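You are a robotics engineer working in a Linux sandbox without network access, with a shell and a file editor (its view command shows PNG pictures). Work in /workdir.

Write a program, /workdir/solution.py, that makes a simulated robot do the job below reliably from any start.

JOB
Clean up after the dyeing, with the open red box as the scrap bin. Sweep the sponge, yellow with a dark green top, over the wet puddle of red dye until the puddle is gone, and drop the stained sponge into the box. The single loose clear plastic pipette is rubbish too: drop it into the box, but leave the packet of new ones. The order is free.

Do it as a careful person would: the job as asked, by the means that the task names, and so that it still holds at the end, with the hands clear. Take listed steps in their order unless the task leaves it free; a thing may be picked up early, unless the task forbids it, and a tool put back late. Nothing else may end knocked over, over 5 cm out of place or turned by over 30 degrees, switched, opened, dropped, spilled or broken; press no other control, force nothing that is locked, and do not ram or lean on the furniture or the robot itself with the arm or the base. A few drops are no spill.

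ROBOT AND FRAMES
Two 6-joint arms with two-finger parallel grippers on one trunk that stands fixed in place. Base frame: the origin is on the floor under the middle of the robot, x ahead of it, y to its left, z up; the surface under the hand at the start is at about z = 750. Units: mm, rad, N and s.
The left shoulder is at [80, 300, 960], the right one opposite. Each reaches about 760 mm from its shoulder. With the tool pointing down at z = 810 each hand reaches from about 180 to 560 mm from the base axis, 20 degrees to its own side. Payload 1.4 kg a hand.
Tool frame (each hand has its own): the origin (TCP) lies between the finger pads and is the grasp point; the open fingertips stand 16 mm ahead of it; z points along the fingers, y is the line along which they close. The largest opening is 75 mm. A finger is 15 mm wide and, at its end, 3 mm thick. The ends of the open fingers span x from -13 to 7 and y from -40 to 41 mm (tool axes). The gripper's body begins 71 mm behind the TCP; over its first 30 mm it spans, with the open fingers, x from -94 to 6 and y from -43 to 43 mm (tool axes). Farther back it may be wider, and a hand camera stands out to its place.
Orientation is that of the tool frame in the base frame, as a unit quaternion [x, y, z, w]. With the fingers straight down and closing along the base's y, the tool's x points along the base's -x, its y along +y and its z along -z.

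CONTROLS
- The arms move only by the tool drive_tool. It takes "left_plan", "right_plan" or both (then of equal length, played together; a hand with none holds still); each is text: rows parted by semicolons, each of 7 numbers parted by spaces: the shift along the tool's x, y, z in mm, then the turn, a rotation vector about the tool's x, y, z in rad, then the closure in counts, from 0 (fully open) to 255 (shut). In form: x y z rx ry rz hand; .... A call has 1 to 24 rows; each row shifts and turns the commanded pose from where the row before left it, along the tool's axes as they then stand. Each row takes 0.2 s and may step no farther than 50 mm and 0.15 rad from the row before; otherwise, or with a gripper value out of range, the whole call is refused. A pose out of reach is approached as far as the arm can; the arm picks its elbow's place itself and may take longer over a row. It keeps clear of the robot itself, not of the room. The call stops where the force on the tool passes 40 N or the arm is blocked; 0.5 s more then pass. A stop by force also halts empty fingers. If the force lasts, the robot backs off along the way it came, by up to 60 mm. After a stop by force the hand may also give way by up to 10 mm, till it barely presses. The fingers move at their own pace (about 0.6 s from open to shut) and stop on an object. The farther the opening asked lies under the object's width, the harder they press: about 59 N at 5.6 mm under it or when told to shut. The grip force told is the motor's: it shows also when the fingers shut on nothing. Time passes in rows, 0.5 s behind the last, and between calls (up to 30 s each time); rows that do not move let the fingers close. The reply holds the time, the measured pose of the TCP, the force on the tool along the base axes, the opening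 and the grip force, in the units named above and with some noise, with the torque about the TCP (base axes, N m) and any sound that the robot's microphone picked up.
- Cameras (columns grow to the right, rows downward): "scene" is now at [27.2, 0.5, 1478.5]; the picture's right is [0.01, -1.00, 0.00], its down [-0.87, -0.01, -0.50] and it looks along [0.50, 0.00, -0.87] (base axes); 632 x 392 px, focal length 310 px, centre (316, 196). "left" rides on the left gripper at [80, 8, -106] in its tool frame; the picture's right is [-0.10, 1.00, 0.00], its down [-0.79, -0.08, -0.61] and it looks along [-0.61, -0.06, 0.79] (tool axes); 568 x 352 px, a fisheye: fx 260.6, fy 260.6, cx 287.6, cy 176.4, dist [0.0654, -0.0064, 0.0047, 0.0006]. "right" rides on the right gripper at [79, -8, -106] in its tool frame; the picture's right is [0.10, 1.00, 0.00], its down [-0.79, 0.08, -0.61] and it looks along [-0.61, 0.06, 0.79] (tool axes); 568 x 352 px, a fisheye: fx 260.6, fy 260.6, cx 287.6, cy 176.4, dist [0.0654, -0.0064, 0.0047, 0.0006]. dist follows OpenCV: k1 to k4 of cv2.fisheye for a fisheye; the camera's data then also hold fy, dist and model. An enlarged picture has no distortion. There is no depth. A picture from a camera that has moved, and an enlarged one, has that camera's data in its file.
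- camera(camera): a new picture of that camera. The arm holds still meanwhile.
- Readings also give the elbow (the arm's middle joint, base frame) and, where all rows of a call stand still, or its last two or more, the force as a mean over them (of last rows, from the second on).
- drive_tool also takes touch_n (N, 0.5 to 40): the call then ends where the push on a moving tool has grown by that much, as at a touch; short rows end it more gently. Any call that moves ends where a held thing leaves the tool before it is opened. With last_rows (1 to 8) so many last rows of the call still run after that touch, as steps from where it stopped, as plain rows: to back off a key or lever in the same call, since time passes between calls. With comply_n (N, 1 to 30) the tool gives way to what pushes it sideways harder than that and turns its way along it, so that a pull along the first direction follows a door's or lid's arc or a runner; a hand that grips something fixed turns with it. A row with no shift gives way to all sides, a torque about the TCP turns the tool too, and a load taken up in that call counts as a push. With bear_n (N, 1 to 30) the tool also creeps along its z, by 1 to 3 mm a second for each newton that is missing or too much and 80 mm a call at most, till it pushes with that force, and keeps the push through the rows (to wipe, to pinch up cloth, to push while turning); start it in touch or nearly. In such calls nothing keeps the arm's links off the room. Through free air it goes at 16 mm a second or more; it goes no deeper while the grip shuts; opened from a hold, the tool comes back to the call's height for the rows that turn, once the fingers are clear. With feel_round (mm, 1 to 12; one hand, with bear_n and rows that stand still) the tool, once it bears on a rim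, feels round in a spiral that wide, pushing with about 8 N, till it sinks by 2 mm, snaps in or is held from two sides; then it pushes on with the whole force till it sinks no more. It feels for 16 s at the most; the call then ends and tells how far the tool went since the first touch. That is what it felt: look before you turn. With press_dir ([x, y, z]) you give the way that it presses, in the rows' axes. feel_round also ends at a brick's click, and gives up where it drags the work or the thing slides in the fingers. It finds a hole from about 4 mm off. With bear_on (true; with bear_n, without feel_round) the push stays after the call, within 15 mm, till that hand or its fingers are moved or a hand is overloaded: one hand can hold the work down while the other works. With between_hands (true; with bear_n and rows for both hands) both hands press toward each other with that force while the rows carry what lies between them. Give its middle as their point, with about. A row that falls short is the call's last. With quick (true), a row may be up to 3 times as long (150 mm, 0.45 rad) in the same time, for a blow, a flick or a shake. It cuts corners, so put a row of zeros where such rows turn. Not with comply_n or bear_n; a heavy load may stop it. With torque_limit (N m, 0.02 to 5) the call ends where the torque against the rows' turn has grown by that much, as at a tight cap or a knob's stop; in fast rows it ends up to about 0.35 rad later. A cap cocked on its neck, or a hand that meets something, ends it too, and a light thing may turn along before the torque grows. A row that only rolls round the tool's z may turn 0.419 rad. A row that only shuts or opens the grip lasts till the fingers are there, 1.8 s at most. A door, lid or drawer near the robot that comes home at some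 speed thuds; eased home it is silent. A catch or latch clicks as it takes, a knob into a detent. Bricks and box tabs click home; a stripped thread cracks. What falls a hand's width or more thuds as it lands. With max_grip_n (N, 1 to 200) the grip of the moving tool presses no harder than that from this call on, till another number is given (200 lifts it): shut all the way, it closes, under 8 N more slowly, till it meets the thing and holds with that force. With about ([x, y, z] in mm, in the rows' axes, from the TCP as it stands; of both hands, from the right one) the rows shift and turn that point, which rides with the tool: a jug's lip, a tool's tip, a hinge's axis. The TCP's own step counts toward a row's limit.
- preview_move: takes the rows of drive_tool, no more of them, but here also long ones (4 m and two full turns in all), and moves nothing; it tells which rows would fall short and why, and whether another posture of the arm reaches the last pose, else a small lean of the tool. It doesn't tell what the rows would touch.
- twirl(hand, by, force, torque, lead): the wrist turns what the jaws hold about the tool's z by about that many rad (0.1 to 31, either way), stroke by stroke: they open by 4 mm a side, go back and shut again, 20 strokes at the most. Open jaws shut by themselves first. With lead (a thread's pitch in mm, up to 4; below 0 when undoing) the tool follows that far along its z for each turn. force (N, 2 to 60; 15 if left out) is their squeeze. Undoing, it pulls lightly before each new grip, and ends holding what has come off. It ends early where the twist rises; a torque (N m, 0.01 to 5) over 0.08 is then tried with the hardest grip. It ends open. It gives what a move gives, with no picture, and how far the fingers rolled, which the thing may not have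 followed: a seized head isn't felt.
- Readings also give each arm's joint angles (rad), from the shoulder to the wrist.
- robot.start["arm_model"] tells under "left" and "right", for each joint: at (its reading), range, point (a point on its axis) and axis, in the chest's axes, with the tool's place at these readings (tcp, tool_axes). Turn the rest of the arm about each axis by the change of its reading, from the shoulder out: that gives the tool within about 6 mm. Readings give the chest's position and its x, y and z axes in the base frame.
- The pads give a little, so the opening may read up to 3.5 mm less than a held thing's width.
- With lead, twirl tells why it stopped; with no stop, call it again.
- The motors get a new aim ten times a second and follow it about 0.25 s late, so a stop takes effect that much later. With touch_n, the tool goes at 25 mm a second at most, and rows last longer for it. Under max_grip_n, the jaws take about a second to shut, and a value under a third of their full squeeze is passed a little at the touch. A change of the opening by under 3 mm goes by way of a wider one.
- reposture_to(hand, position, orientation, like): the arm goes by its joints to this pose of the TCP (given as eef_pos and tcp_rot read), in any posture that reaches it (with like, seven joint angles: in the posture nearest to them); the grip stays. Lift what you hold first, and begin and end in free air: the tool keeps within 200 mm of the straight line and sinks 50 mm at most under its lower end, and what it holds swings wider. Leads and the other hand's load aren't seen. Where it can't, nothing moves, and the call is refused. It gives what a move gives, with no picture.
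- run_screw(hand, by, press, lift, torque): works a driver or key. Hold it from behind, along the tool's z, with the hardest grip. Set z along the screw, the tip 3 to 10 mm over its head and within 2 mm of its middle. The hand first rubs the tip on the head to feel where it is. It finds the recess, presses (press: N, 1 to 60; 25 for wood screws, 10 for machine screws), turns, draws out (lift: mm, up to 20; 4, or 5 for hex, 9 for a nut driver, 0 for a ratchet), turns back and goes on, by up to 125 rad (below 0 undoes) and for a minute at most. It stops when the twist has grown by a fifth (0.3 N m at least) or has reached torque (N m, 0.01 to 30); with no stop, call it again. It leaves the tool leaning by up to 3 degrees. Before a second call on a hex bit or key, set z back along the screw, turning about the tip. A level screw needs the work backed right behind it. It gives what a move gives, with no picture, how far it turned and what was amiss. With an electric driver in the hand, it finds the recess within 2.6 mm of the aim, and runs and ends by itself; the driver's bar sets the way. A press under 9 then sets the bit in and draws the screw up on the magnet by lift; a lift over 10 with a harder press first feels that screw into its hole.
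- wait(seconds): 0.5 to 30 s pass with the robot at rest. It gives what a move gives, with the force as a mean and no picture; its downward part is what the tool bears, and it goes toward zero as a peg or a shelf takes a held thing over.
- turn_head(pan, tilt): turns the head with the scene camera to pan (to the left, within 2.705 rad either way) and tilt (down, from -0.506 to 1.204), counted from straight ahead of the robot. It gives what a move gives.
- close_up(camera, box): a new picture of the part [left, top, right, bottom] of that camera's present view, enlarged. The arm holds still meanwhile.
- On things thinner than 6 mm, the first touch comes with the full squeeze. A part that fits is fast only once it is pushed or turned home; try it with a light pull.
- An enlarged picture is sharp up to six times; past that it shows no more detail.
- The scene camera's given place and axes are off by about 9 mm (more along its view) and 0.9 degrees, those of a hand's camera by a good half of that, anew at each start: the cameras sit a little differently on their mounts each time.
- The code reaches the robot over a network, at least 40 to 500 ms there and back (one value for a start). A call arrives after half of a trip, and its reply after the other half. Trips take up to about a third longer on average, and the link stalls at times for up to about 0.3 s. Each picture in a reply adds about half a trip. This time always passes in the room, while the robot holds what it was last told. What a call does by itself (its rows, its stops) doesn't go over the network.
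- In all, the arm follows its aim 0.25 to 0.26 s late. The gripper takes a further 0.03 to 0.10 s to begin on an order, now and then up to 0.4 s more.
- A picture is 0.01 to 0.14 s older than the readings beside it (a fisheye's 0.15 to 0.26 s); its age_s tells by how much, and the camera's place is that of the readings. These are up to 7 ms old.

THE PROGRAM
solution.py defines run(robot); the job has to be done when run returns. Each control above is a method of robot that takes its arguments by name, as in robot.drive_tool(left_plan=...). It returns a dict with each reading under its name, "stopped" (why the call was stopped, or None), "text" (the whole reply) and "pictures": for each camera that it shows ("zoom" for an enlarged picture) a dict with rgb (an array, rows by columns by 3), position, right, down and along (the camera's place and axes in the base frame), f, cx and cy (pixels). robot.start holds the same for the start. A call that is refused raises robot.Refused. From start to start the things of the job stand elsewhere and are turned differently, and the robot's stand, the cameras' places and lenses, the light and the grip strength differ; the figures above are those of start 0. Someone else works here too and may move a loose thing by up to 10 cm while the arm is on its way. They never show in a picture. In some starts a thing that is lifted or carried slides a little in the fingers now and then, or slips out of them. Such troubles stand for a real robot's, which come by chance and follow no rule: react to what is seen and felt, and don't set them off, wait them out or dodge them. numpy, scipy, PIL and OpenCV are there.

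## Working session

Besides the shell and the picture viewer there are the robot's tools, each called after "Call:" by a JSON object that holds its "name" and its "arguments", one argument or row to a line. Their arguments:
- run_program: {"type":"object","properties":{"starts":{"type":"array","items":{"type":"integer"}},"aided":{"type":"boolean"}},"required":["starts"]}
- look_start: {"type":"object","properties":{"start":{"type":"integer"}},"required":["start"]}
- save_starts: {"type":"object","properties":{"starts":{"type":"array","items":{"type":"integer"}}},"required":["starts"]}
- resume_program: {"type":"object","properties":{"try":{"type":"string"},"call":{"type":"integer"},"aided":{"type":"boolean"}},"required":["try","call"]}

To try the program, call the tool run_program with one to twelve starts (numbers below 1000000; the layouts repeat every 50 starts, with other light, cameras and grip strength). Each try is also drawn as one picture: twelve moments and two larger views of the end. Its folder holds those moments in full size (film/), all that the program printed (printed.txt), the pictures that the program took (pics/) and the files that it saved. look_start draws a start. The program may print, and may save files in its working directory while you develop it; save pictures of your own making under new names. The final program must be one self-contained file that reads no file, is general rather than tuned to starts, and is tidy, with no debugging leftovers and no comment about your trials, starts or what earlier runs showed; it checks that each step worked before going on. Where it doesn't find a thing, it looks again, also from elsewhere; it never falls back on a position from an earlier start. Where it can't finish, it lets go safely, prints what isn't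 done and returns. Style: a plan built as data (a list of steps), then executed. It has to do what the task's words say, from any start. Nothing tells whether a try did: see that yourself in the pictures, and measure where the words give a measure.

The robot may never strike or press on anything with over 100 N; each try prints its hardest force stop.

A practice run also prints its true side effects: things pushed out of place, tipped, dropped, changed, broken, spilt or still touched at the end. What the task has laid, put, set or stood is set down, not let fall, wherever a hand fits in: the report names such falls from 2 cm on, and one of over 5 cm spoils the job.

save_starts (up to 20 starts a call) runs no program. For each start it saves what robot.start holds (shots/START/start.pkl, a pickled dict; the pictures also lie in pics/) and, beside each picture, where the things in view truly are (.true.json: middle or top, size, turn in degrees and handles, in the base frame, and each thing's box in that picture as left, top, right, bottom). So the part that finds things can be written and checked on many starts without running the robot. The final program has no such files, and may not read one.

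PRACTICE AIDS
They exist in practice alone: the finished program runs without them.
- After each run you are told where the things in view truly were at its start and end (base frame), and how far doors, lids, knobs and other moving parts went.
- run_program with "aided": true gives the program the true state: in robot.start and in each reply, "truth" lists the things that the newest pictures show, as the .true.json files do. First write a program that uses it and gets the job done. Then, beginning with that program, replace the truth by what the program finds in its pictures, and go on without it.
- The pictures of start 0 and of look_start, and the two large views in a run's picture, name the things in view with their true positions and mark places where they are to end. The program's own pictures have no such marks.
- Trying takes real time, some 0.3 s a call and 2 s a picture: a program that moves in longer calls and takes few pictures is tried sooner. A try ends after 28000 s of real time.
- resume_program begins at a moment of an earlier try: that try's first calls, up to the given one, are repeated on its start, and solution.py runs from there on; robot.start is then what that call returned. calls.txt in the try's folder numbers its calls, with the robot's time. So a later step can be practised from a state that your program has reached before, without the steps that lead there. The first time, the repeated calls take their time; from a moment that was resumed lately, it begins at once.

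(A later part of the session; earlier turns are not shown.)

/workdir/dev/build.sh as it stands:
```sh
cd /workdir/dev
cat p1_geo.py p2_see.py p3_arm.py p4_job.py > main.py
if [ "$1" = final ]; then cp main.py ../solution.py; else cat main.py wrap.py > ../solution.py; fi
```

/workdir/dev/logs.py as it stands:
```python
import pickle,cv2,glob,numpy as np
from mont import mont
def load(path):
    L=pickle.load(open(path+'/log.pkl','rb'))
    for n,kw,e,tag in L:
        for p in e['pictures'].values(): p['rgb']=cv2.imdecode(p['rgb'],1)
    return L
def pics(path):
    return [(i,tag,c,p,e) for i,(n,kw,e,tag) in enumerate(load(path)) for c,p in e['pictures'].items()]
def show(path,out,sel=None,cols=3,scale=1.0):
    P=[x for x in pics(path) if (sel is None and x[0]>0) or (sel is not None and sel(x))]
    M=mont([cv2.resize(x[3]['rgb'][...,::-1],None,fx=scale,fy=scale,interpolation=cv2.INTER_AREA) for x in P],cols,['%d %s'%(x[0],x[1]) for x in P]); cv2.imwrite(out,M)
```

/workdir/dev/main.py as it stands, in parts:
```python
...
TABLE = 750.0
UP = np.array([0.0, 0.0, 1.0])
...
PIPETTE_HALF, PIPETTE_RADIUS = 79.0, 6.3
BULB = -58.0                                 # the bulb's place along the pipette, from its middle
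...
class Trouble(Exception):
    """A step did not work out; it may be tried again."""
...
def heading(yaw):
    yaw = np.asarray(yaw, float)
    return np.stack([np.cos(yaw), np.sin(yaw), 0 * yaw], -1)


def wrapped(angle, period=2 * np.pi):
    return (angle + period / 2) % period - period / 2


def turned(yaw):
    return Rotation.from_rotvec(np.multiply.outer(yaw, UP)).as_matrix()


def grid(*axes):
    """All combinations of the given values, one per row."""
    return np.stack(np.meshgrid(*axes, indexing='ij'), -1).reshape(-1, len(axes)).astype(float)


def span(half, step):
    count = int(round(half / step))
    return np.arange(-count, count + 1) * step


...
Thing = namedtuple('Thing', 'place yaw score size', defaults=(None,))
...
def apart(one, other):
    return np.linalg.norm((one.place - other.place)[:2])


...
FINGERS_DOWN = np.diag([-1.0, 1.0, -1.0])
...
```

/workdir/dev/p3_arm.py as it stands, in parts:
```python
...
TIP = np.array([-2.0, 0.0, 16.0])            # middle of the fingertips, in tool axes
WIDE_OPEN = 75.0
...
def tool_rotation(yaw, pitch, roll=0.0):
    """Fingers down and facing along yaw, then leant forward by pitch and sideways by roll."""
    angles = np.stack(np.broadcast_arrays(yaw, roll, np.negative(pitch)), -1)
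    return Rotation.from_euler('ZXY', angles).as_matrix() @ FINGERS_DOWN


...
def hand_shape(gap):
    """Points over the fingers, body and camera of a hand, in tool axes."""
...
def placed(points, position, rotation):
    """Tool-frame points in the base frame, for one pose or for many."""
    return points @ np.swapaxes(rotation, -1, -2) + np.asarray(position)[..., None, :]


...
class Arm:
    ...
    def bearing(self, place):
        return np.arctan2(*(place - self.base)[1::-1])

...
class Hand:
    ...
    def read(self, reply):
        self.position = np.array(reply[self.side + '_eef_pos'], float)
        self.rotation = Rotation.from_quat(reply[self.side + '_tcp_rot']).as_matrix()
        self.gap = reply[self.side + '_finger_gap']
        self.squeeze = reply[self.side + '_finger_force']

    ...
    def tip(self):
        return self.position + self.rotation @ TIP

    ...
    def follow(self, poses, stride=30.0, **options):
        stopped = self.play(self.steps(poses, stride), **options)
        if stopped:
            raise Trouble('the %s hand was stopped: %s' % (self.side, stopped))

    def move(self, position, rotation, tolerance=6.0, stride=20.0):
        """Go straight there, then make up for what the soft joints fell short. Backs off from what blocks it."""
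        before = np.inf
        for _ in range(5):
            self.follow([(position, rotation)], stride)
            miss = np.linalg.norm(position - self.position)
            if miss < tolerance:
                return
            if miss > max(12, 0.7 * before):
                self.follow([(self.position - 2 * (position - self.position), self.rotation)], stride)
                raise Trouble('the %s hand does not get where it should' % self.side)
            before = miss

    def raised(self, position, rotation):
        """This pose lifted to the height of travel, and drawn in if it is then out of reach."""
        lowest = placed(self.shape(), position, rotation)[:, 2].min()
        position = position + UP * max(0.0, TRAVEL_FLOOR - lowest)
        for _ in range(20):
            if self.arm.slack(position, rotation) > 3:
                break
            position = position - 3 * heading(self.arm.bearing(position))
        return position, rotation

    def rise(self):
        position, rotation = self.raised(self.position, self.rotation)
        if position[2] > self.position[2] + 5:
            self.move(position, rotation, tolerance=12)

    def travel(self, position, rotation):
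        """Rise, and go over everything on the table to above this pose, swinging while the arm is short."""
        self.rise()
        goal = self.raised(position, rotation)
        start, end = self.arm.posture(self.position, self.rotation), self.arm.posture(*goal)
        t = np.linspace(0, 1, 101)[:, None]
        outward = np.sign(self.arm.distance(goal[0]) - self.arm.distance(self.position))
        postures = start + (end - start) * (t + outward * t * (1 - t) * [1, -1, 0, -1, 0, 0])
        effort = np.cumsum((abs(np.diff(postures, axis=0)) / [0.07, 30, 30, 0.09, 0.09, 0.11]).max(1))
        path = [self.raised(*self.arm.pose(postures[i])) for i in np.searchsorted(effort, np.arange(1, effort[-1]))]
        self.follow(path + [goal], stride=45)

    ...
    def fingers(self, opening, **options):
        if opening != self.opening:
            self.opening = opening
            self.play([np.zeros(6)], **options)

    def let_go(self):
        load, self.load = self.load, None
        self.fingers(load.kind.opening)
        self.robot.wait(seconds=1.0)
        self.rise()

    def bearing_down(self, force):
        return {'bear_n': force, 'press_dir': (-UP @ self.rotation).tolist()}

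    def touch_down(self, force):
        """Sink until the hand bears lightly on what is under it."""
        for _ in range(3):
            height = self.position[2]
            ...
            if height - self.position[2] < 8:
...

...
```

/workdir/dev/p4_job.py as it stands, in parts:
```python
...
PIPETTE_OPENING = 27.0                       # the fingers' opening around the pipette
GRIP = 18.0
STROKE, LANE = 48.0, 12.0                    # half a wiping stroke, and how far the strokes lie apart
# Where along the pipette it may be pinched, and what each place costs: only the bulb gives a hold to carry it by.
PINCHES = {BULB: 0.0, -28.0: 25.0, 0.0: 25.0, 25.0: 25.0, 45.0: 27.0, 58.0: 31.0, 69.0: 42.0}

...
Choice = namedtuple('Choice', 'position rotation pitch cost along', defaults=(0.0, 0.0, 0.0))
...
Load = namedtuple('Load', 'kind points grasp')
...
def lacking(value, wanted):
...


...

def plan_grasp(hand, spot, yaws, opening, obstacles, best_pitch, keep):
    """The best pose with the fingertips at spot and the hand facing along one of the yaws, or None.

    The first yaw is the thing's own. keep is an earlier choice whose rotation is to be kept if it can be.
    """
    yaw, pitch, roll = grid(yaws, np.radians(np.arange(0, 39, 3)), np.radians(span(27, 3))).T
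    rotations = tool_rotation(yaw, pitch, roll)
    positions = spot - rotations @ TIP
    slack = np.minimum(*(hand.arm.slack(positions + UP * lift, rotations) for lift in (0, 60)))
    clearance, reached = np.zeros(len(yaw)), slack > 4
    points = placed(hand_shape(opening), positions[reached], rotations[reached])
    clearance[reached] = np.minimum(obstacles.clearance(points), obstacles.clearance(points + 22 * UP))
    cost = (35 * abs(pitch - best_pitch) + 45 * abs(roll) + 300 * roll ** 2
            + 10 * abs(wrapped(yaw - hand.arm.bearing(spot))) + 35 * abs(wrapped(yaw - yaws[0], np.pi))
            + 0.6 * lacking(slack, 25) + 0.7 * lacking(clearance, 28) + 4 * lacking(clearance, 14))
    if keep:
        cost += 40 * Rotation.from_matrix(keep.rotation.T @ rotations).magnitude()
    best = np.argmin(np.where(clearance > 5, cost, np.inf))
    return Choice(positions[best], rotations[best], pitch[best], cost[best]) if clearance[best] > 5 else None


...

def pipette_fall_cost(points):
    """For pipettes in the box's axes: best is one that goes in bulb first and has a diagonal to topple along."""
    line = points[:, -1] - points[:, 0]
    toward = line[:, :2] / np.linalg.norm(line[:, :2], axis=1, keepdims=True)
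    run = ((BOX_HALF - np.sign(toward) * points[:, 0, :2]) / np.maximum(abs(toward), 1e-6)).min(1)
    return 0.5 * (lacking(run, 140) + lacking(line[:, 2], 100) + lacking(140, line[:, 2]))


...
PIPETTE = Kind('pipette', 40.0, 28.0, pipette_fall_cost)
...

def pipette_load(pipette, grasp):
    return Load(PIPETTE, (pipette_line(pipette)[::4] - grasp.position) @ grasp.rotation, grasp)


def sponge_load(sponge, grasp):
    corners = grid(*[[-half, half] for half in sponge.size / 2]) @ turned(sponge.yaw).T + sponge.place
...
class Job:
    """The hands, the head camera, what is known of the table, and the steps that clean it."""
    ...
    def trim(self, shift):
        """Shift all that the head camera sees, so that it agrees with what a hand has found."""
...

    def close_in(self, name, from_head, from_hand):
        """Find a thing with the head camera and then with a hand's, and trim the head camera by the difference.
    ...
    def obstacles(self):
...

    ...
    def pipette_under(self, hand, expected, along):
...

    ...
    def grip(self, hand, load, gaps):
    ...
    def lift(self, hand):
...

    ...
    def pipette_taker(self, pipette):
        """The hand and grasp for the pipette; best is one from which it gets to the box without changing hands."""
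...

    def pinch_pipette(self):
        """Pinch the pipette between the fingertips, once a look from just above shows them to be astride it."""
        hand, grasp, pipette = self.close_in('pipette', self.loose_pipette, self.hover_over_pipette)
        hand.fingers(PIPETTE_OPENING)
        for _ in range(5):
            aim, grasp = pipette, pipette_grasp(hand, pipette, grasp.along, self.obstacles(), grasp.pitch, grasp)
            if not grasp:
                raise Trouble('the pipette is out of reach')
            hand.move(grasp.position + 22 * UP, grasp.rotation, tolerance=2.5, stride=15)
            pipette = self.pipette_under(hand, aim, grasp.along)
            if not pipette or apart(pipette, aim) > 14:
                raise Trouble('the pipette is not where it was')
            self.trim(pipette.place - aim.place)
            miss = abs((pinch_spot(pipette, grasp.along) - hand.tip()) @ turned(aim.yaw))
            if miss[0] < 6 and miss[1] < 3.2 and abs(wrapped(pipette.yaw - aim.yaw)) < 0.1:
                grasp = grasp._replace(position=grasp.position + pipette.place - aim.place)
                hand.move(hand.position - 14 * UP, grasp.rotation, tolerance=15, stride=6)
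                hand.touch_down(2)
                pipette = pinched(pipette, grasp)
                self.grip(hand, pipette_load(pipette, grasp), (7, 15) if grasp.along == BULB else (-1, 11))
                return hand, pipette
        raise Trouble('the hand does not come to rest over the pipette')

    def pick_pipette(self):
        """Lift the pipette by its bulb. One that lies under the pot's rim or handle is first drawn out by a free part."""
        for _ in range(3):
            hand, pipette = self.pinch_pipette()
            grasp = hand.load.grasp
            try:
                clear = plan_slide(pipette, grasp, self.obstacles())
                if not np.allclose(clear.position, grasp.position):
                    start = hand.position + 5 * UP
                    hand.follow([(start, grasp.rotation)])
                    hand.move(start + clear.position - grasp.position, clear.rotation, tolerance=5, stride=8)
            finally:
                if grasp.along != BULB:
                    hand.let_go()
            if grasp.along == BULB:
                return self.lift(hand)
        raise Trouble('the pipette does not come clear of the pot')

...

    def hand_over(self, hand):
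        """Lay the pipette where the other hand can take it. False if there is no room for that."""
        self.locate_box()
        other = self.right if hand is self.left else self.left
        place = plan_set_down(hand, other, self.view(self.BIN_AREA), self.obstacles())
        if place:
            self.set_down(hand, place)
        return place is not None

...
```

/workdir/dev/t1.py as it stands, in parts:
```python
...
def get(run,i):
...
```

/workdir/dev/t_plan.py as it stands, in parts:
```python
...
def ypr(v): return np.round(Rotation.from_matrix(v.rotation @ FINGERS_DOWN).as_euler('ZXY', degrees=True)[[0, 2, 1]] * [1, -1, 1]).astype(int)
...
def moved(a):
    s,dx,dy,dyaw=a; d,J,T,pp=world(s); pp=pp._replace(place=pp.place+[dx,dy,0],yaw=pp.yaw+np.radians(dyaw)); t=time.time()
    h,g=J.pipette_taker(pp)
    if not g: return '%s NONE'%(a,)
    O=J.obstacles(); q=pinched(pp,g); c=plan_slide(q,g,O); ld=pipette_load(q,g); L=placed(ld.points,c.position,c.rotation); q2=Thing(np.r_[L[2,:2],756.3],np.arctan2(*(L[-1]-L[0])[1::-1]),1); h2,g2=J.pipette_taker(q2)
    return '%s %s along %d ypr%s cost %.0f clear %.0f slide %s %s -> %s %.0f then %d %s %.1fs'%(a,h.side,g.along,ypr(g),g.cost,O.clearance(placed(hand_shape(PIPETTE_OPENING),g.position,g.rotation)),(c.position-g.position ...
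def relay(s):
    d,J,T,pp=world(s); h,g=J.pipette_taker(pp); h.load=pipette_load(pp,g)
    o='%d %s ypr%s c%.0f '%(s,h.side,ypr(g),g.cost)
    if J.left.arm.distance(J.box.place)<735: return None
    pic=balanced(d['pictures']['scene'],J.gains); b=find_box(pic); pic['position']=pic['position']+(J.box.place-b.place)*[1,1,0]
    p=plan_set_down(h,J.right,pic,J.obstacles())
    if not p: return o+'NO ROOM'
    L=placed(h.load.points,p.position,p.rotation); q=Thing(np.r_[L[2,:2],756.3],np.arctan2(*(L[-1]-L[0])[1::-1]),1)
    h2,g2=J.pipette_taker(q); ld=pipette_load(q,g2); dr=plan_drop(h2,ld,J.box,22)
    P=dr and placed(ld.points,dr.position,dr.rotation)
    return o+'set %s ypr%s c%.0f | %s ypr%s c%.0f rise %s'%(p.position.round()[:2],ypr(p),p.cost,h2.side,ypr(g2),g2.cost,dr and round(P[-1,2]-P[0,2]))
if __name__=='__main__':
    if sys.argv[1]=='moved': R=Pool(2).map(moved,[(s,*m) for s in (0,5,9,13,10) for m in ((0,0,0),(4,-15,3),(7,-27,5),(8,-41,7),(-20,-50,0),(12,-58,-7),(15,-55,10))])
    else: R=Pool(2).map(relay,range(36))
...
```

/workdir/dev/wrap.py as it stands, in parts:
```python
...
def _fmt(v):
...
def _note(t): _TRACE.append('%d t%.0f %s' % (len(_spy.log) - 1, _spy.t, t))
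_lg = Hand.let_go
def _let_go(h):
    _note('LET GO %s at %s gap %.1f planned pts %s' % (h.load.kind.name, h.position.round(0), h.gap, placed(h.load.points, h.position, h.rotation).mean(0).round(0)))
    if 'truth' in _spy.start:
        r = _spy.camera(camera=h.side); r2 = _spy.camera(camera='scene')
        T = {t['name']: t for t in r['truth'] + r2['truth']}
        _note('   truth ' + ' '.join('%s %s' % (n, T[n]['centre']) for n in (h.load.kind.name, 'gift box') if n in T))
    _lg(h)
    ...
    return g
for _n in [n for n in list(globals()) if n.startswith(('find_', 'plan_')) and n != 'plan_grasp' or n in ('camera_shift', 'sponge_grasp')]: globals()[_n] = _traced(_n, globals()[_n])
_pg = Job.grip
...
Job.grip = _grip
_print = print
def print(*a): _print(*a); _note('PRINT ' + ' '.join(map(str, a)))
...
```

```bash
cd /workdir/dev; python - <<'E'
p=open('p3_arm.py').read()
old=p[p.index('    def move(self, position'):p.index('    def raised(self')]
new='''    def move(self, position, rotation, tolerance=6.0, stride=20.0):
        """Go straight there, then make up for what the soft joints fell short. Gives way to what blocks it."""
        goal, strain = position, np.zeros(3)
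        for _ in range(6):
            self.follow([(goal, rotation)], stride)
            miss = position - self.position
            if np.linalg.norm(miss) < tolerance:
                return
            strain += goal - self.position
            if np.linalg.norm(strain) > 48:
                self.follow([(self.position - strain, self.rotation)], stride)
                raise Trouble('the %s hand does not get where it should' % self.side)
            overshot = miss @ (goal - self.position) < 0 or miss @ strain < 0
            goal = self.position + miss * (0.6 if overshot else 1.0)

'''
new='''    def move(self, position, rotation, tolerance=6.0, stride=20.0):
        """Go straight there, then make up for what the soft joints fell short. Gives way to what blocks it."""
        shift, strain = position - self.position, np.zeros(3)
        for _ in range(6):
            goal = self.position + shift
            self.follow([(goal, rotation)], stride)
            miss = position - self.position
            if np.linalg.norm(miss) < tolerance:
                return
            strain += goal - self.position
            if np.linalg.norm(strain) > 48:
                self.follow([(self.position - strain, self.rotation)], stride)
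                raise Trouble('the %s hand does not get where it should' % self.side)
            shift = miss if miss @ shift > 0 else 0.7 * miss

'''
p=p.replace(old,new)
old=p[p.index('    def rise(self):'):p.index('    def travel(self')]
new='''    def rise(self):
        position, rotation = self.raised(self.position, self.rotation)
        if position[2] > self.position[2] + 60:
            self.follow([(self.position + 55 * UP, rotation)])
        if position[2] > self.position[2] + 5:
            self.move(position, rotation, tolerance=12)

'''
p=p.replace(old,new)
old=p[p.index('    def let_go(self):'):p.index('    def bearing_down(self')]
new='''    def let_go(self, opening):
        self.load = None
        self.fingers(opening)
        self.robot.wait(seconds=1.0)
        self.rise()

    def ease_off(self):
        """Take the hand's weight off the table."""
        self.follow([(self.position + 12 * UP, self.rotation)])

'''
p=p.replace(old,new)
open('p3_arm.py','w').write(p)

p=open('p4_job.py').read()
old=p[p.index('def plan_grasp('):p.index('def pipette_fall_cost')]
new='''def plan_grasp(hand, spot, facings, opening, obstacles, best_pitch, keep):
    """The best pose with the fingertips at spot, or None. The hand faces along or against one of the (yaw, cost).

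    keep is an earlier choice whose rotation is to be kept if it can be.
    """
    which, flip, pitch, roll = grid(range(len(facings)), [0, np.pi], np.radians(range(0, 39, 3)), np.radians(span(27, 3))).T
    yaw, cost = np.array(facings)[which.astype(int)].T
    rotations = tool_rotation(yaw + flip, pitch, roll)
    positions = spot - rotations @ TIP
    slack = np.minimum(*(hand.arm.slack(positions + UP * lift, rotations) for lift in (0, 60)))
    clearance, reached = np.zeros(len(yaw)), slack > 4
    points = placed(hand_shape(opening), positions[reached], rotations[reached])
    clearance[reached] = np.minimum(obstacles.clearance(points), obstacles.clearance(points + 22 * UP))
    cost += (35 * abs(pitch - best_pitch) + 45 * abs(roll) + 300 * roll ** 2
             + 10 * abs(wrapped(yaw + flip - hand.arm.bearing(spot)))
             + 0.6 * lacking(slack, 25) + 0.7 * lacking(clearance, 28) + 4 * lacking(clearance, 14))
    if keep:
        cost += 40 * Rotation.from_matrix(keep.rotation.T @ rotations).magnitude()
    best = np.argmin(np.where(clearance > 5, cost, np.inf))
    return Choice(positions[best], rotations[best], pitch[best], cost[best]) if clearance[best] > 5 else None


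def sponge_grasp(hand, sponge, obstacles, keep=None):
    spot = np.r_[sponge.place[:2], TABLE + sponge.size[2] - 19]
    return plan_grasp(hand, spot, [(sponge.yaw, 0.0)], WIDE_OPEN, obstacles, 0.35, keep)


def pinch_spot(pipette, along):
    return np.r_[pipette.place[:2], TABLE + 1] + along * heading(pipette.yaw)


def pipette_line(pipette):
    return pipette.place + np.outer(np.linspace(-PIPETTE_HALF, PIPETTE_HALF, 17), heading(pipette.yaw))


def swung(pipette, along, twist):
    """The pipette after a turn about this place along it."""
    pivot = pinch_spot(pipette, along)
    return pipette._replace(place=pivot + turned(twist) @ (pipette.place - pivot), yaw=pipette.yaw + twist)


def room_to_lift(pipette, along, obstacles):
    """The room above a pipette pinched there; unless that is by the bulb, also for a hand to take the bulb."""
    needed = [pipette_line(pipette) + UP * height for height in range(10, 100, 6)]
    if along != BULB:
        facing = tool_rotation(pipette.yaw, 0.25)
        needed.append(placed(hand_shape(PIPETTE_OPENING + 8), pinch_spot(pipette, BULB) - facing @ TIP, facing))
    return obstacles.clearance(np.vstack(needed))


def pipette_grasp(hand, pipette, along, obstacles, best_pitch, keep=None):
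    """A pinch at this place along the pipette. It is askew if the shutting fingers have to swing it clear of the pot."""
    twists = span(0.3, 0.1) if along == BULB else np.outer([-1, 1], [0.2, 0.3, 0.4, 0.5]).ravel()
    facings = [(pipette.yaw + twist, PINCHES[along] + 50 * abs(twist)
                + 3 * lacking(room_to_lift(swung(pipette, along, twist), along, obstacles), 12)) for twist in twists]
    facings = sorted(facings, key=lambda facing: facing[1])[:1 if along == BULB else 2]
    grasp = plan_grasp(hand, pinch_spot(pipette, along), facings, PIPETTE_OPENING, obstacles, best_pitch, keep)
    return grasp and grasp._replace(along=along)


'''
p=p.replace(old,new)
p=p.replace('''def pipette_load(pipette, grasp):
    return Load(PIPETTE, (pipette_line(pipette)[::4] - grasp.position) @ grasp.rotation, grasp)
''','''def pipette_load(pipette, grasp):
    twist = wrapped(np.arctan2(grasp.rotation[1, 1], grasp.rotation[0, 1]) - np.pi / 2 - pipette.yaw, np.pi)
    line = pipette_line(swung(pipette, grasp.along, twist))[::4]
    return Load(PIPETTE, (line - grasp.position) @ grasp.rotation, grasp)
''')
p=p.replace('''# Where along the pipette it may be pinched, and what each place costs: only the bulb gives a hold to carry it by.
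PINCHES = {BULB: 0.0, -28.0: 25.0, 0.0: 25.0, 25.0: 25.0, 45.0: 27.0, 58.0: 31.0, 69.0: 42.0}''','''# Where along the pipette it may be pinched, and what each place costs: only the bulb gives a hold to carry it by.
PINCHES = {BULB: 0.0, 25.0: 15.0, 45.0: 15.0, 57.0: 19.0, 68.0: 30.0}''')
old=p[p.index('    def pinch_pipette(self):'):p.index('    def hand_over(self')]
new='''    def straddle_pipette(self):
        """Set the fingertips down on both sides of the pipette, once a look from just above shows them to be over it."""
        hand, grasp, pipette = self.close_in('pipette', self.loose_pipette, self.hover_over_pipette)
        hand.fingers(PIPETTE_OPENING)
        for _ in range(5):
            aim, grasp = pipette, pipette_grasp(hand, pipette, grasp.along, self.obstacles(), grasp.pitch, grasp)
            if not grasp:
                raise Trouble('the pipette is out of reach')
            hand.move(grasp.position + 22 * UP, grasp.rotation, tolerance=2.5, stride=15)
            pipette = self.pipette_under(hand, aim, grasp.along)
            if not pipette or apart(pipette, aim) > 14:
                raise Trouble('the pipette is not where it was')
            self.trim(pipette.place - aim.place)
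            miss = abs((pinch_spot(pipette, grasp.along) - hand.tip()) @ turned(aim.yaw))
            if miss[0] < 6 and miss[1] < 3.2 and abs(wrapped(pipette.yaw - aim.yaw)) < 0.1:
                hand.move(hand.position - 14 * UP, grasp.rotation, tolerance=15, stride=6)
                hand.touch_down(2)
                return hand, grasp._replace(position=grasp.position + pipette.place - aim.place), pipette
        raise Trouble('the hand does not come to rest over the pipette')

    def pick_pipette(self):
        """Lift the pipette by its bulb. If the pot is in the way of that, a pinch near the tip first swings it out."""
        for _ in range(4):
            hand, grasp, pipette = self.straddle_pipette()
            if grasp.along == BULB:
                self.grip(hand, pipette_load(pipette, grasp), (7, 15))
                return self.lift(hand)
            hand.fingers(0.0, max_grip_n=GRIP)
            hand.ease_off()
            hand.let_go(PIPETTE_OPENING)
        raise Trouble('the pipette does not come clear of the pot')

    def set_down(self, hand, place):
        hand.travel(place.position, place.rotation)
        hand.move(place.position + 25 * UP, place.rotation, tolerance=4)
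        hand.move(place.position + 8 * UP, place.rotation, tolerance=15, stride=6)
        hand.touch_down(2)
        hand.let_go(hand.load.kind.opening)

'''
p=p.replace(old,new)
p=p.replace('''        hand.let_go()
        return True''','''        hand.let_go(hand.load.kind.opening)
        return True''')
open('p4_job.py','w').write(p)

p=open('wrap.py').read()
p=p.replace("def _let_go(h):\n","def _let_go(h, o):\n    if not h.load: _note('SWUNG at %s gap %.1f' % (h.position.round(0), h.gap)); return _lg(h, o)\n").replace("    _lg(h)\n","    _lg(h, o)\n")
p=p.replace("('camera_shift', 'sponge_grasp')","('camera_shift', 'sponge_grasp')")
p=p.replace("_print = print","""_pt = Job.pipette_taker
def _taker(s, p):
    h, g = _pt(s, p); _note('TAKER %s %s' % (h.side, _fmt(g))); return h, g
Job.pipette_taker = _taker
_print = print""")
open('wrap.py','w').write(p)
p=open('t_plan.py').read()
a=p.index("    O=J.obstacles()"); b=p.index("def relay")
p=p[:a]+'''    O=J.obstacles(); ld=pipette_load(pp,g); L=placed(ld.points,g.position,g.rotation); q2=Thing(np.r_[L[2,:2],756.3],np.arctan2(*(L[-1]-L[0])[1::-1]),1); t=time.time()-t; h2,g2=J.pipette_taker(q2)
    return '%s %s al %d ypr%s c%.0f clr %.0f -> %s %.0f then %d %s %.1fs'%(a,h.side[0],g.along,ypr(g),g.cost,min(99,O.clearance(placed(hand_shape(PIPETTE_OPENING),g.position,g.rotation))),(q2.place-np.array(T['pipette']['centre']))[:2].round(),np.degrees(q2.yaw),g2.along,ypr(g2),t)
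'''+p[b:]
p=p.replace("(0,5,9,13,10)","(0,5,9,10)").replace("(15,-55,10))","(15,-55,10),(0,-35,-20))")
open('t_plan.py','w').write(p)
E
sh build.sh; python t_plan.py moved
```

```text
(0, 0, 0, 0) l al -58 ypr[33  6 -6] c16 clr 28 -> [-0.  0.] 33 then -58 [33  6 -6] 1.7s
(0, 4, -15, 3) l al 57 ypr[25  6  0] c34 clr 33 -> [-2. -5.] 25 then -58 [25  9 -3] 1.0s
(0, 7, -27, 5) l al 57 ypr[21  6 -6] c49 clr 24 -> [ -1. -12.] 21 then -58 [21 18  0] 1.4s
(0, 8, -41, 7) l al 68 ypr[17  6 -9] c70 clr 26 -> [ -5. -17.] 17 then -58 [17 12  0] 1.5s
(0, -20, -50, 0) l al 68 ypr[ 16   0 -24] c140 clr 13 -> [-28. -31.] 16 then -58 [16  6  0] 1.7s
(0, 12, -58, -7) l al 68 ypr[ 15   3 -24] c177 clr 14 -> [  7. -45.] 15 then -58 [ 32   3 -15] 1.5s
(0, 15, -55, 10) l al 68 ypr[ 14   6 -12] c92 clr 14 -> [ -1. -25.] 14 then -58 [14 18  0] 1.7s
(0, 0, -35, -20) l al -58 ypr[19 15  0] c29 clr 15 -> [ -2. -29.] 19 then -58 [19 15  0] 2.0s
(5, 0, 0, 0) l al -58 ypr[33  6 -6] c16 clr 28 -> [0. 0.] 33 then -58 [33  6 -6] 1.1s
(5, 4, -15, 3) l al -58 ypr[ 36  18 -12] c48 clr 14 -> [  4. -15.] 36 then -58 [ 36  18 -12] 1.1s
(5, 7, -27, 5) l al 57 ypr[21 12 -9] c69 clr 19 -> [ -1. -12.] 21 then -58 [21 18  0] 1.0s
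(5, 8, -41, 7) l al 68 ypr[ 17  15 -12] c93 clr 15 -> [ -5. -17.] 17 then -58 [17 12  0] 0.9s
(5, -20, -50, 0) l al 68 ypr[ 10   9 -24] c147 clr 12 -> [-30. -25.] 10 then -58 [10  6  0] 1.3s
(5, 12, -58, -7) NONE
(5, 15, -55, 10) l al 68 ypr[ 14  12 -18] c123 clr 17 -> [ -1. -25.] 14 then -58 [14 18  0] 1.0s
(5, 0, -35, -20) l al -58 ypr[19 15  0] c29 clr 15 -> [ -2. -29.] 19 then -58 [19 15  0] 1.4s
(9, 0, 0, 0) l al -58 ypr[33 27  0] c49 clr 31 -> [0. 0.] 33 then -58 [33 27  0] 1.0s
(9, 4, -15, 3) l al -58 ypr[ 36  21 -12] c84 clr 15 -> [  4. -15.] 36 then -58 [ 36  21 -12] 0.8s
(9, 7, -27, 5) l al 57 ypr[ 15  27 -15] c95 clr 19 -> [-3. -7.] 15 then -58 [15 27  0] 0.6s
(9, 8, -41, 7) l al 68 ypr[ 17  24 -18] c122 clr 15 -> [ -5. -17.] 17 then -58 [17 27  0] 0.6s
(9, -20, -50, 0) l al 68 ypr[ 10  21 -27] c161 clr 18 -> [-30. -25.] 10 then -58 [10 27  0] 0.6s
(9, 12, -58, -7) NONE
(9, 15, -55, 10) l al 68 ypr[ 14  21 -27] c172 clr 16 -> [ -1. -25.] 14 then -58 [14 27  0] 0.7s
(9, 0, -35, -20) l al -58 ypr[19 24 -3] c66 clr 18 -> [ -2. -29.] 19 then -58 [19 24 -3] 1.0s
(10, 0, 0, 0) r al -58 ypr[33 27  0] c16 clr 31 -> [0. 0.] 33 then -58 [33 27  0] 2.4s
(10, 4, -15, 3) l al 57 ypr[25  9  0] c40 clr 26 -> [-2. -5.] 25 then -58 [25  9 -3] 2.0s
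(10, 7, -27, 5) l al 57 ypr[21  6 -6] c52 clr 24 -> [ -1. -12.] 21 then -58 [21 18  0] 1.4s
(10, 8, -41, 7) l al 68 ypr[17  6 -9] c75 clr 26 -> [ -5. -17.] 17 then -58 [17 12  0] 1.6s
(10, -20, -50, 0) l al 68 ypr[ 16   0 -24] c142 clr 13 -> [-28. -31.] 16 then -58 [16  6  0] 1.8s
(10, 12, -58, -7) l al 68 ypr[ 15   3 -24] c179 clr 14 -> [  7. -45.] 15 then -58 [ 32   3 -15] 1.4s
(10, 15, -55, 10) l al 68 ypr[ 14   6 -15] c99 clr 21 -> [ -1. -25.] 14 then -58 [14 18  0] 1.1s
(10, 0, -35, -20) l al -58 ypr[19 15  0] c31 clr 15 -> [ -2. -29.] 19 then -58 [19 15  0] 2.8s
```

Call:
{"name": "resume_program", "arguments": {
  "try": "012_start9",
  "call": 25,
  "aided": true
}}

```text
start 9: the program ran to its end; ended at 539 s after 256 calls; force stops 0; side effects: none; picture: runs/014_start9/film.png
truly, at the start (base frame, mm): sponge middle [460.0, -115.0, 766.0]; gift box middle [749.0, -130.0, 798.0], turned 144.0 degrees; pipette middle [594.0, 212.0, 758.0], turned 33.0 degrees; spice mould middle [525.0, 375.0, 760.0], turned -90.0 degrees; place mat middle [577.0, 249.0, 751.0], turned -90.0 degrees; square glass middle [610.0, 301.0, 780.0], turned -93.0 degrees; wooden wick holder middle [598.0, 235.0, 752.0], turned 38.0 degrees; paper cup middle [642.0, 389.0, 796.0], turned 108.0 degrees; melting pot middle [588.0, 118.0, 773.0], turned -89.0 degrees; long candle wick middle [682.0, 284.0, 757.0], turned -85.0 degrees; short candle wick middle [780.0, -304.0, 756.0], turned 0.0 degrees; short candle wick middle [780.0, -330.0, 756.0], turned 3.0 degrees; short candle wick middle [780.0, -355.0, 756.0], turned 6.0 degrees; paper towel middle [521.0, 644.0, 751.0], its own corners [[412.0, 533.0, 754.0], [628.0, 531.0, 753.0], [630.0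, 756.0, 757.0], [414.0, 758.0, 754.0]], 100% lying open; paper towel middle [531.0, 655.0, 750.0], its own corners [[471.0, 512.0, 750.0], [677.0, 602.0, 750.0], [591.0, 799.0, 752.0], [385.0, 709.0, 748.0]], 100% lying open; wooden wick holder middle [790.0, -415.0, 751.0], turned -2.0 degrees
truly, at the end (base frame, mm): sponge middle [742.0, -127.0, 787.0]; gift box middle [749.0, -130.0, 799.0], turned 144.0 degrees; pipette middle [609.0, 164.0, 754.0], turned 42.0 degrees; spice mould middle [524.0, 379.0, 760.0], turned -90.0 degrees; paper towel middle [521.0, 644.0, 751.0], its own corners [[412.0, 533.0, 754.0], [628.0, 531.0, 753.0], [630.0, 756.0, 757.0], [414.0, 758.0, 754.0]], 100% lying open; paper towel middle [531.0, 655.0, 750.0], its own corners [[471.0, 512.0, 750.0], [677.0, 602.0, 750.0], [591.0, 799.0, 752.0], [385.0, 709.0, 748.0]], 100% lying open; paper cup middle [641.0, 393.0, 796.0], turned 108.0 degrees; square glass middle [609.0, 304.0, 780.0], turned -92.0 degrees; place mat middle [576.0, 254.0, 751.0], turned -90.0 degrees; fragrance bottle cap middle [666.0, 458.0, 806.0], turned -98.0 degrees; fragrance bottle middle [666.0, 458.0, 780.0], turned -98.0 degrees; wooden wick holder middle [598.0, 239.0, 752.0], turned 39.0 degrees
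find the box: done
drop the pipette into the box: the pipette is not where it was
drop the pipette into the box: the pipette is not where it was
drop the pipette into the box: the pipette is not where it was
drop the pipette into the box: the pipette is not where it was
drop the pipette into the box: the pipette is not where it was
drop the pipette into the box: the pipette is not where it was
drop the pipette into the box: NOT DONE
move the hands clear: done
wipe up the puddle: the right hand does not get where it should
wipe up the puddle: the right hand does not get where it should
wipe up the puddle: the right hand does not get where it should
wipe up the puddle: the right hand does not get where it should
wipe up the puddle: the right hand does not get where it should
wipe up the puddle: the right hand does not get where it should
wipe up the puddle: NOT DONE
drop the sponge into the box: done
move the hands clear: done
```

```bash
cd /workdir/dev; python tr.py 014_start9 11 52 | cut -c1-200; echo; python tr.py 014_start9 53 260 | grep -n -B14 -m2 'does not get' | cut -c1-200
```

```text
11 close view  | find_box [ 761.3 -119.   798.5] yaw 56 s 0.834
12 close view  | find_pot [635.2 126.9 750. ] yaw 1 s 0.614 | find_pipette [615.1 180.  756.3] yaw 41 s 0.792
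13 close view  | find_pipette [615.1 180.5 756.3] yaw 41 s 0.830 | TAKER left [657. 227. 764.] ypr[ 18.  24. -18.] cost 128 along 68
14 drive hover L[622 236 918] g75 F[4 1 2] r17 | 
15 drive hover L[625 235 855] g75 F[-4  1  2] r4 | 
16 drive hover L[622 236 846] g75 F[1 0 2] r1 | 
17 camer pipette_unde  | find_pipette [612.2 177.7 756.3] yaw 40 s 0.638
18 drive straddle_pip L[622 236 846] g28 F[-2  0  1] r1 | 
19 drive straddle_pip L[656 223 786] g28 F[-13   2   2] r5 | 
20 camer pipette_unde  | find_pipette [608.6 173.  756.3] yaw 40 s 0.526
21 drive straddle_pip L[650 220 775] g28 F[-2  1  0] r1 | 
22 drive straddle_pip L[649 218 779] g28 F[ 3  0 -2] r1 | 
23 drive straddle_pip L[650 216 787] g28 F[-4  1 -1] r1 | 
24 drive straddle_pip L[652 218 792] g28 F[ 6  0 -2] r1 | 
25 drive straddle_pip L[652 218 789] g28 F[-6  0  0] r1 | 
26 drive straddle_pip L[654 217 790] g28 F[ 5 -1  0] r1 | 
27 camer pipette_unde  | find_pipette [610.5 175.  756.3] yaw 40 s 0.541
28 drive straddle_pip L[655 217 782] g28 F[-14   1   1] r3 | 
29 drive straddle_pip L[658 217 774] g28 F[-2 -1  5] r7 | 
30 drive pick_pipette L[663 217 772] g0 F[5 0 4] r1 pipette->[611 160 755  44] | 
31 drive pick_pipette L[662 218 772] g0 F[2 0 0] r1 | SWUNG at [662. 218. 772.] gap 0.0
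32 drive pick_pipette L[663 216 775] g27 F[7 0 0] r1 pipette->[609 164 754  42] place mat->[576 254 751 -90] melting pot->[588 121 773 -89] | 
33 wait pick_pipette  | 
34 drive pick_pipette L[655 216 816] g27 F[-11   1  -1] r2 | 
35 drive pick_pipette L[649 219 909] g27 F[-5 -1 -3] r5 | 
36 drive clear_view L[272 448 929] g27 F[ 0 -2 -2] r17 | 
37 close view  | find_box [ 756.8 -124.3  798.5] yaw 56 s 0.833
38 close view  | find_pot [628.1 121.7 750. ] yaw 0 s 0.569 | find_pipette [616.6 168.8 756.3] yaw 44 s 0.680
39 close view  | find_pipette [616.4 169.  756.3] yaw 44 s 0.726 | TAKER left [655. 219. 763.] ypr[ 16.  27. -21.] cost 139 along 68
40 drive hover L[616 238 910] g27 F[-12   0  -2] r17 | 
41 drive hover L[616 239 911] g75 F[0 0 0] r1 | 
42 drive hover L[621 231 850] g75 F[-2  1  1] r4 | 
43 camer pipette_unde  | find_pipette [617.3 168.1 756.3] yaw 43 s 0.554
44 drive straddle_pip L[619 230 847] g27 F[-2  2  1] r1 | 
45 drive straddle_pip L[657 214 785] g27 F[-11   2   1] r5 | 
46 drive straddle_pip L[657 215 785] g27 F[-10   0   2] r1 | 
47 camer pipette_unde  | find_pipette None | PRINT drop the pipette into the box: the pipette is not where it was
48 drive clear_view L[652 215 820] g27 F[ 9  0 -3] r2 | 
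49 drive clear_view L[655 216 919] g27 F[-12   0  -2] r5 | 
50 drive clear_view L[655 216 906] g27 F[-4  0 -2] r1 | 
51 drive clear_view L[274 447 928] g27 F[1 0 0] r18 | 
52 close view  | find_box [ 757.7 -125.3  798.5] yaw 56 s 0.835

102-154 drive clear_view R[ 274 -451  933] g22 F[ 1  0 -1] r17 | 
103-155 close view  | find_box [ 750.2 -118.4  798.5] yaw 56 s 0.834 | plan_wipe [ 538. -221.  777.] ypr[ 9. 21.  0.] cost 0 along 0
104-156 drive rub R[ 542 -220  915] g22 F[-11  -3  -3] r15 | 
105-157 drive rub R[ 536 -219  796] g22 F[-2 -1  2] r7 | 
106-158 drive rub R[ 535 -222  788] g22 F[-4  0  0] r1 | 
107-159 drive rub R[ 537 -220  789] g22 F[0 0 0] r1 | 
108-160 drive rub R[ 542 -220  777] g22 F[0 0 2] r7 sponge->[ 542 -220  783    0] | 
109-161 drive rub R[ 543 -220  775] g22 F[-2 -1  5] r7 | 
110-162 drive rub R[ 550 -220  773] g22 F[3 0 6] r21 sponge->[ 549 -222  780    0] | 
111-163 drive rub R[ 554 -218  772] g22 F[3 1 7] r21 sponge->[ 554 -220  780    0] | 
112-164 drive rub R[ 543 -222  771] g22 F[ 0 -2  8] r21 sponge->[ 543 -224  779    0] | 
113-165 drive rub R[ 539 -220  771] g22 F[5 0 7] r21 sponge->[ 539 -222  779    0] | 
114-166 drive rub R[ 509 -224  797] g22 F[-4  0  0] r3 sponge->[ 510 -226  804    0] | 
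115-167 drive rub R[ 534 -220  816] g22 F[ 7  1 -2] r3 | 
116:168 drive rub R[ 507 -223  780] g22 F[ 6  0 -1] r3 sponge->[ 507 -225  785    0] | PRINT wipe up the puddle: the right hand does not get where it should
117-169 close view  | find_box [ 750.8 -118.5  798.5] yaw 55 s 0.863 | plan_wipe [ 538. -221.  777.] ypr[ 9. 21.  0.] cost 0 along 0
118-170 drive rub R[ 502 -223  829] g22 F[ 1  0 -3] r2 sponge->[ 502 -225  834    0] | 
119-171 drive rub R[ 507 -222  909] g22 F[-3  0 -3] r5 | 
120-172 drive rub R[ 541 -218  924] g22 F[-10  -2  -2] r1 | 
121-173 drive rub R[ 537 -220  796] g22 F[1 0 2] r7 | 
122-174 drive rub R[ 538 -220  778] g22 F[3 2 2] r7 sponge->[ 537 -219  784    0] | 
123-175 drive rub R[ 539 -220  774] g22 F[-1  0  5] r7 | 
124-176 drive rub R[ 549 -226  772] g22 F[3 0 7] r21 sponge->[ 549 -228  780    0] | 
125-177 drive rub R[ 554 -216  772] g22 F[1 0 7] r21 sponge->[ 553 -218  780    0] | 
126-178 drive rub R[ 542 -219  771] g22 F[4 0 8] r21 sponge->[ 542 -220  779    0] | 
127-179 drive rub R[ 540 -222  771] g22 F[2 0 8] r21 sponge->[ 540 -223  779    0] | 
128-180 drive rub R[ 509 -225  796] g22 F[-4 -2  0] r3 sponge->[ 510 -227  803    0] | 
129-181 drive rub R[ 535 -220  817] g22 F[-2  0 -3] r3 | 
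130:182 drive rub R[ 507 -224  780] g22 F[4 0 0] r3 sponge->[ 508 -226  785    0] | PRINT wipe up the puddle: the right hand does not get where it should
```

```bash
cd /workdir/dev; cat > /tmp/a.py <<'E'
import sys,glob; sys.path.insert(0,'/workdir/dev')
from t1 import *
V=[]
for run,i in (('013_start9',19),('014_start9',17),('014_start9',27),('014_start9',47)):
    p,T=get(run,i); V.append(np.clip(p['rgb'][...,::-1],0,255).astype(np.uint8))
cv2.imwrite('/workdir/out/m.png',np.vstack([np.hstack(V[:2]),np.hstack(V[2:])]))
for run in sorted(glob.glob('/workdir/runs/0*')):
    try: L=load(run)
    except Exception: continue
    for i,(n,kw,e,tag) in enumerate(L):
        if n=='drive_tool' and 'max_grip_n' in kw and 'pip' in tag:
            s='left' if 'left_plan' in kw else 'right'
            j=max(k for k in range(i) if L[k][0]=='camera'); j=max(k for k in range(j) if L[k][0]=='drive_tool')
            def tip(e): R=Rotation.from_quat(e[s+'_tcp_rot']).as_matrix(); return np.array(e[s+'_eef_pos'])+R@TIP,R
            p0,R=tip(L[j][2]); T=turned(np.arctan2(p0[1]-(300 if s=='left' else -300),p0[0]-60)); a=Rotation.from_matrix(R@FINGERS_DOWN).as_euler('ZXY',degrees=True)
            print(run[-11:],s[0],'pitch %3d roll %3d r %d'%(-a[2],a[1],np.hypot(p0[0]-60,p0[1]-(300 if s=='left' else -300))),'F',(np.array(L[j][2][s+'_contact_force'])@T).round(),*[((tip(L[k][2])[0]-p0)@T).round() for k in range(j+1,i+1) if L[k][0]=='drive_tool'],'gap',e[s+'_finger_gap'])
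E
python /tmp/a.py
```

```text
/004_start0 l pitch  21 roll   0 r 400 F [ 0. -0.  0.] [-1. -0. -0.] gap 11.6
/007_start0 l pitch  21 roll   0 r 392 F [-1.  0.  0.] [ 2. -0. -9.] [  6.  -0. -18.] [  6.  -0. -18.] [ 13.  -3. -18.] gap 11.6
/007_start0 l pitch  20 roll  -5 r 533 F [-13.   2.   0.] [ 4. -0. -5.] [  4.   0. -16.] [  4.   0. -16.] [  4.   1. -16.] gap 10.8
/008_start0 l pitch   5 roll   0 r 392 F [ 7.  0. -2.] [ 5.  0. -3.] [  5.   1. -19.] [  5.   1. -19.] [ 10.  -3. -20.] gap 11.6
/008_start9 l pitch  15 roll   0 r 503 F [-8.  1.  0.] [ 2. -1. -9.] [  3.  -1. -21.] [  4.  -1. -22.] [  3.  -1. -22.] gap 11.7
/009_start1 l pitch   5 roll   0 r 478 F [-1. -0. -0.] [  2.   0. -11.] [  1.  -0. -21.] [  1.  -0. -22.] [ -2.   1. -22.] gap 11.7
009_start12 l pitch  15 roll   0 r 513 F [-10.   0.   1.] [ -0.  -0. -13.] [  1.  -0. -22.] [  1.   0. -22.] [  3.   1. -22.] gap 11.9
009_start12 r pitch   6 roll   0 r 451 F [ 4. -0.  1.] [ -1.   0. -15.] [ -0.   1. -23.] [ -3.  -2. -23.] gap 11.6
009_start33 l pitch   6 roll   0 r 406 F [ 8. -1. -2.] [ 5.  0. -2.] [  4.   1. -20.] [  4.   1. -21.] [  8.  -1. -21.] gap 11.7
/009_start9 l pitch  15 roll   0 r 505 F [ 5. -0.  1.] [ -0.   0. -15.] [  1.  -0. -20.] [  2.  -0. -20.] gap 11.7
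/009_start9 r pitch   8 roll   0 r 498 F [-12.  -1.   1.] [  3.   0. -13.] [  4.   1. -20.] [  9.   2. -20.] gap 11.8
012_start10 l pitch   5 roll   0 r 438 F [-3. -1. 12.] [ 1. -1. -1.] [ 1. -1.  0.] [ 5.  0. -2.] gap 3.1
012_start10 l pitch   5 roll   0 r 376 F [ 2. -1.  0.] [  3.   0. -12.] [  4.   1. -21.] [  4.   1. -21.] [  7.  -3. -21.] gap 11.8
012_start22 l pitch   8 roll   0 r 497 F [-1. -1.  2.] [ -1.   1. -15.] [  0.   1. -19.] [ -2.   2. -19.] gap 11.7
012_start29 l pitch   6 roll   0 r 456 F [-4.  1.  1.] [ -1.  -0. -14.] [ -0.  -0. -22.] [ -0.  -0. -22.] [  0.  -1. -22.] gap 11.7
/012_start5 l pitch   6 roll   0 r 452 F [-5. -0.  1.] [  1.   0. -11.] [  3.  -0. -20.] [  4.  -0. -20.] [  7.  -3. -20.] gap 11.8
/013_start9 l pitch  18 roll -18 r 607 F [-12.  -1.  -0.] [  1.  -2. -12.] [  1.  -2. -13.] [  3.  -1. -16.] gap 1.8
/013_start9 l pitch  27 roll   0 r 474 F [-7.  0.  2.] [  4.   1. -10.] [  6.   1. -15.] [  5.   4. -16.] gap 11.4
/013_start9 r pitch  12 roll   0 r 506 F [ 6. -1. -0.] [ 2.  0. -3.] [  4.   0. -19.] [  4.  -0. -19.] [  9.   2. -19.] gap 11.7
/014_start9 l pitch  24 roll -18 r 609 F [ 5. -0.  0.] [ 0.  0. -8.] [  3.   0. -16.] [  9.   1. -18.] gap 0.0
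```

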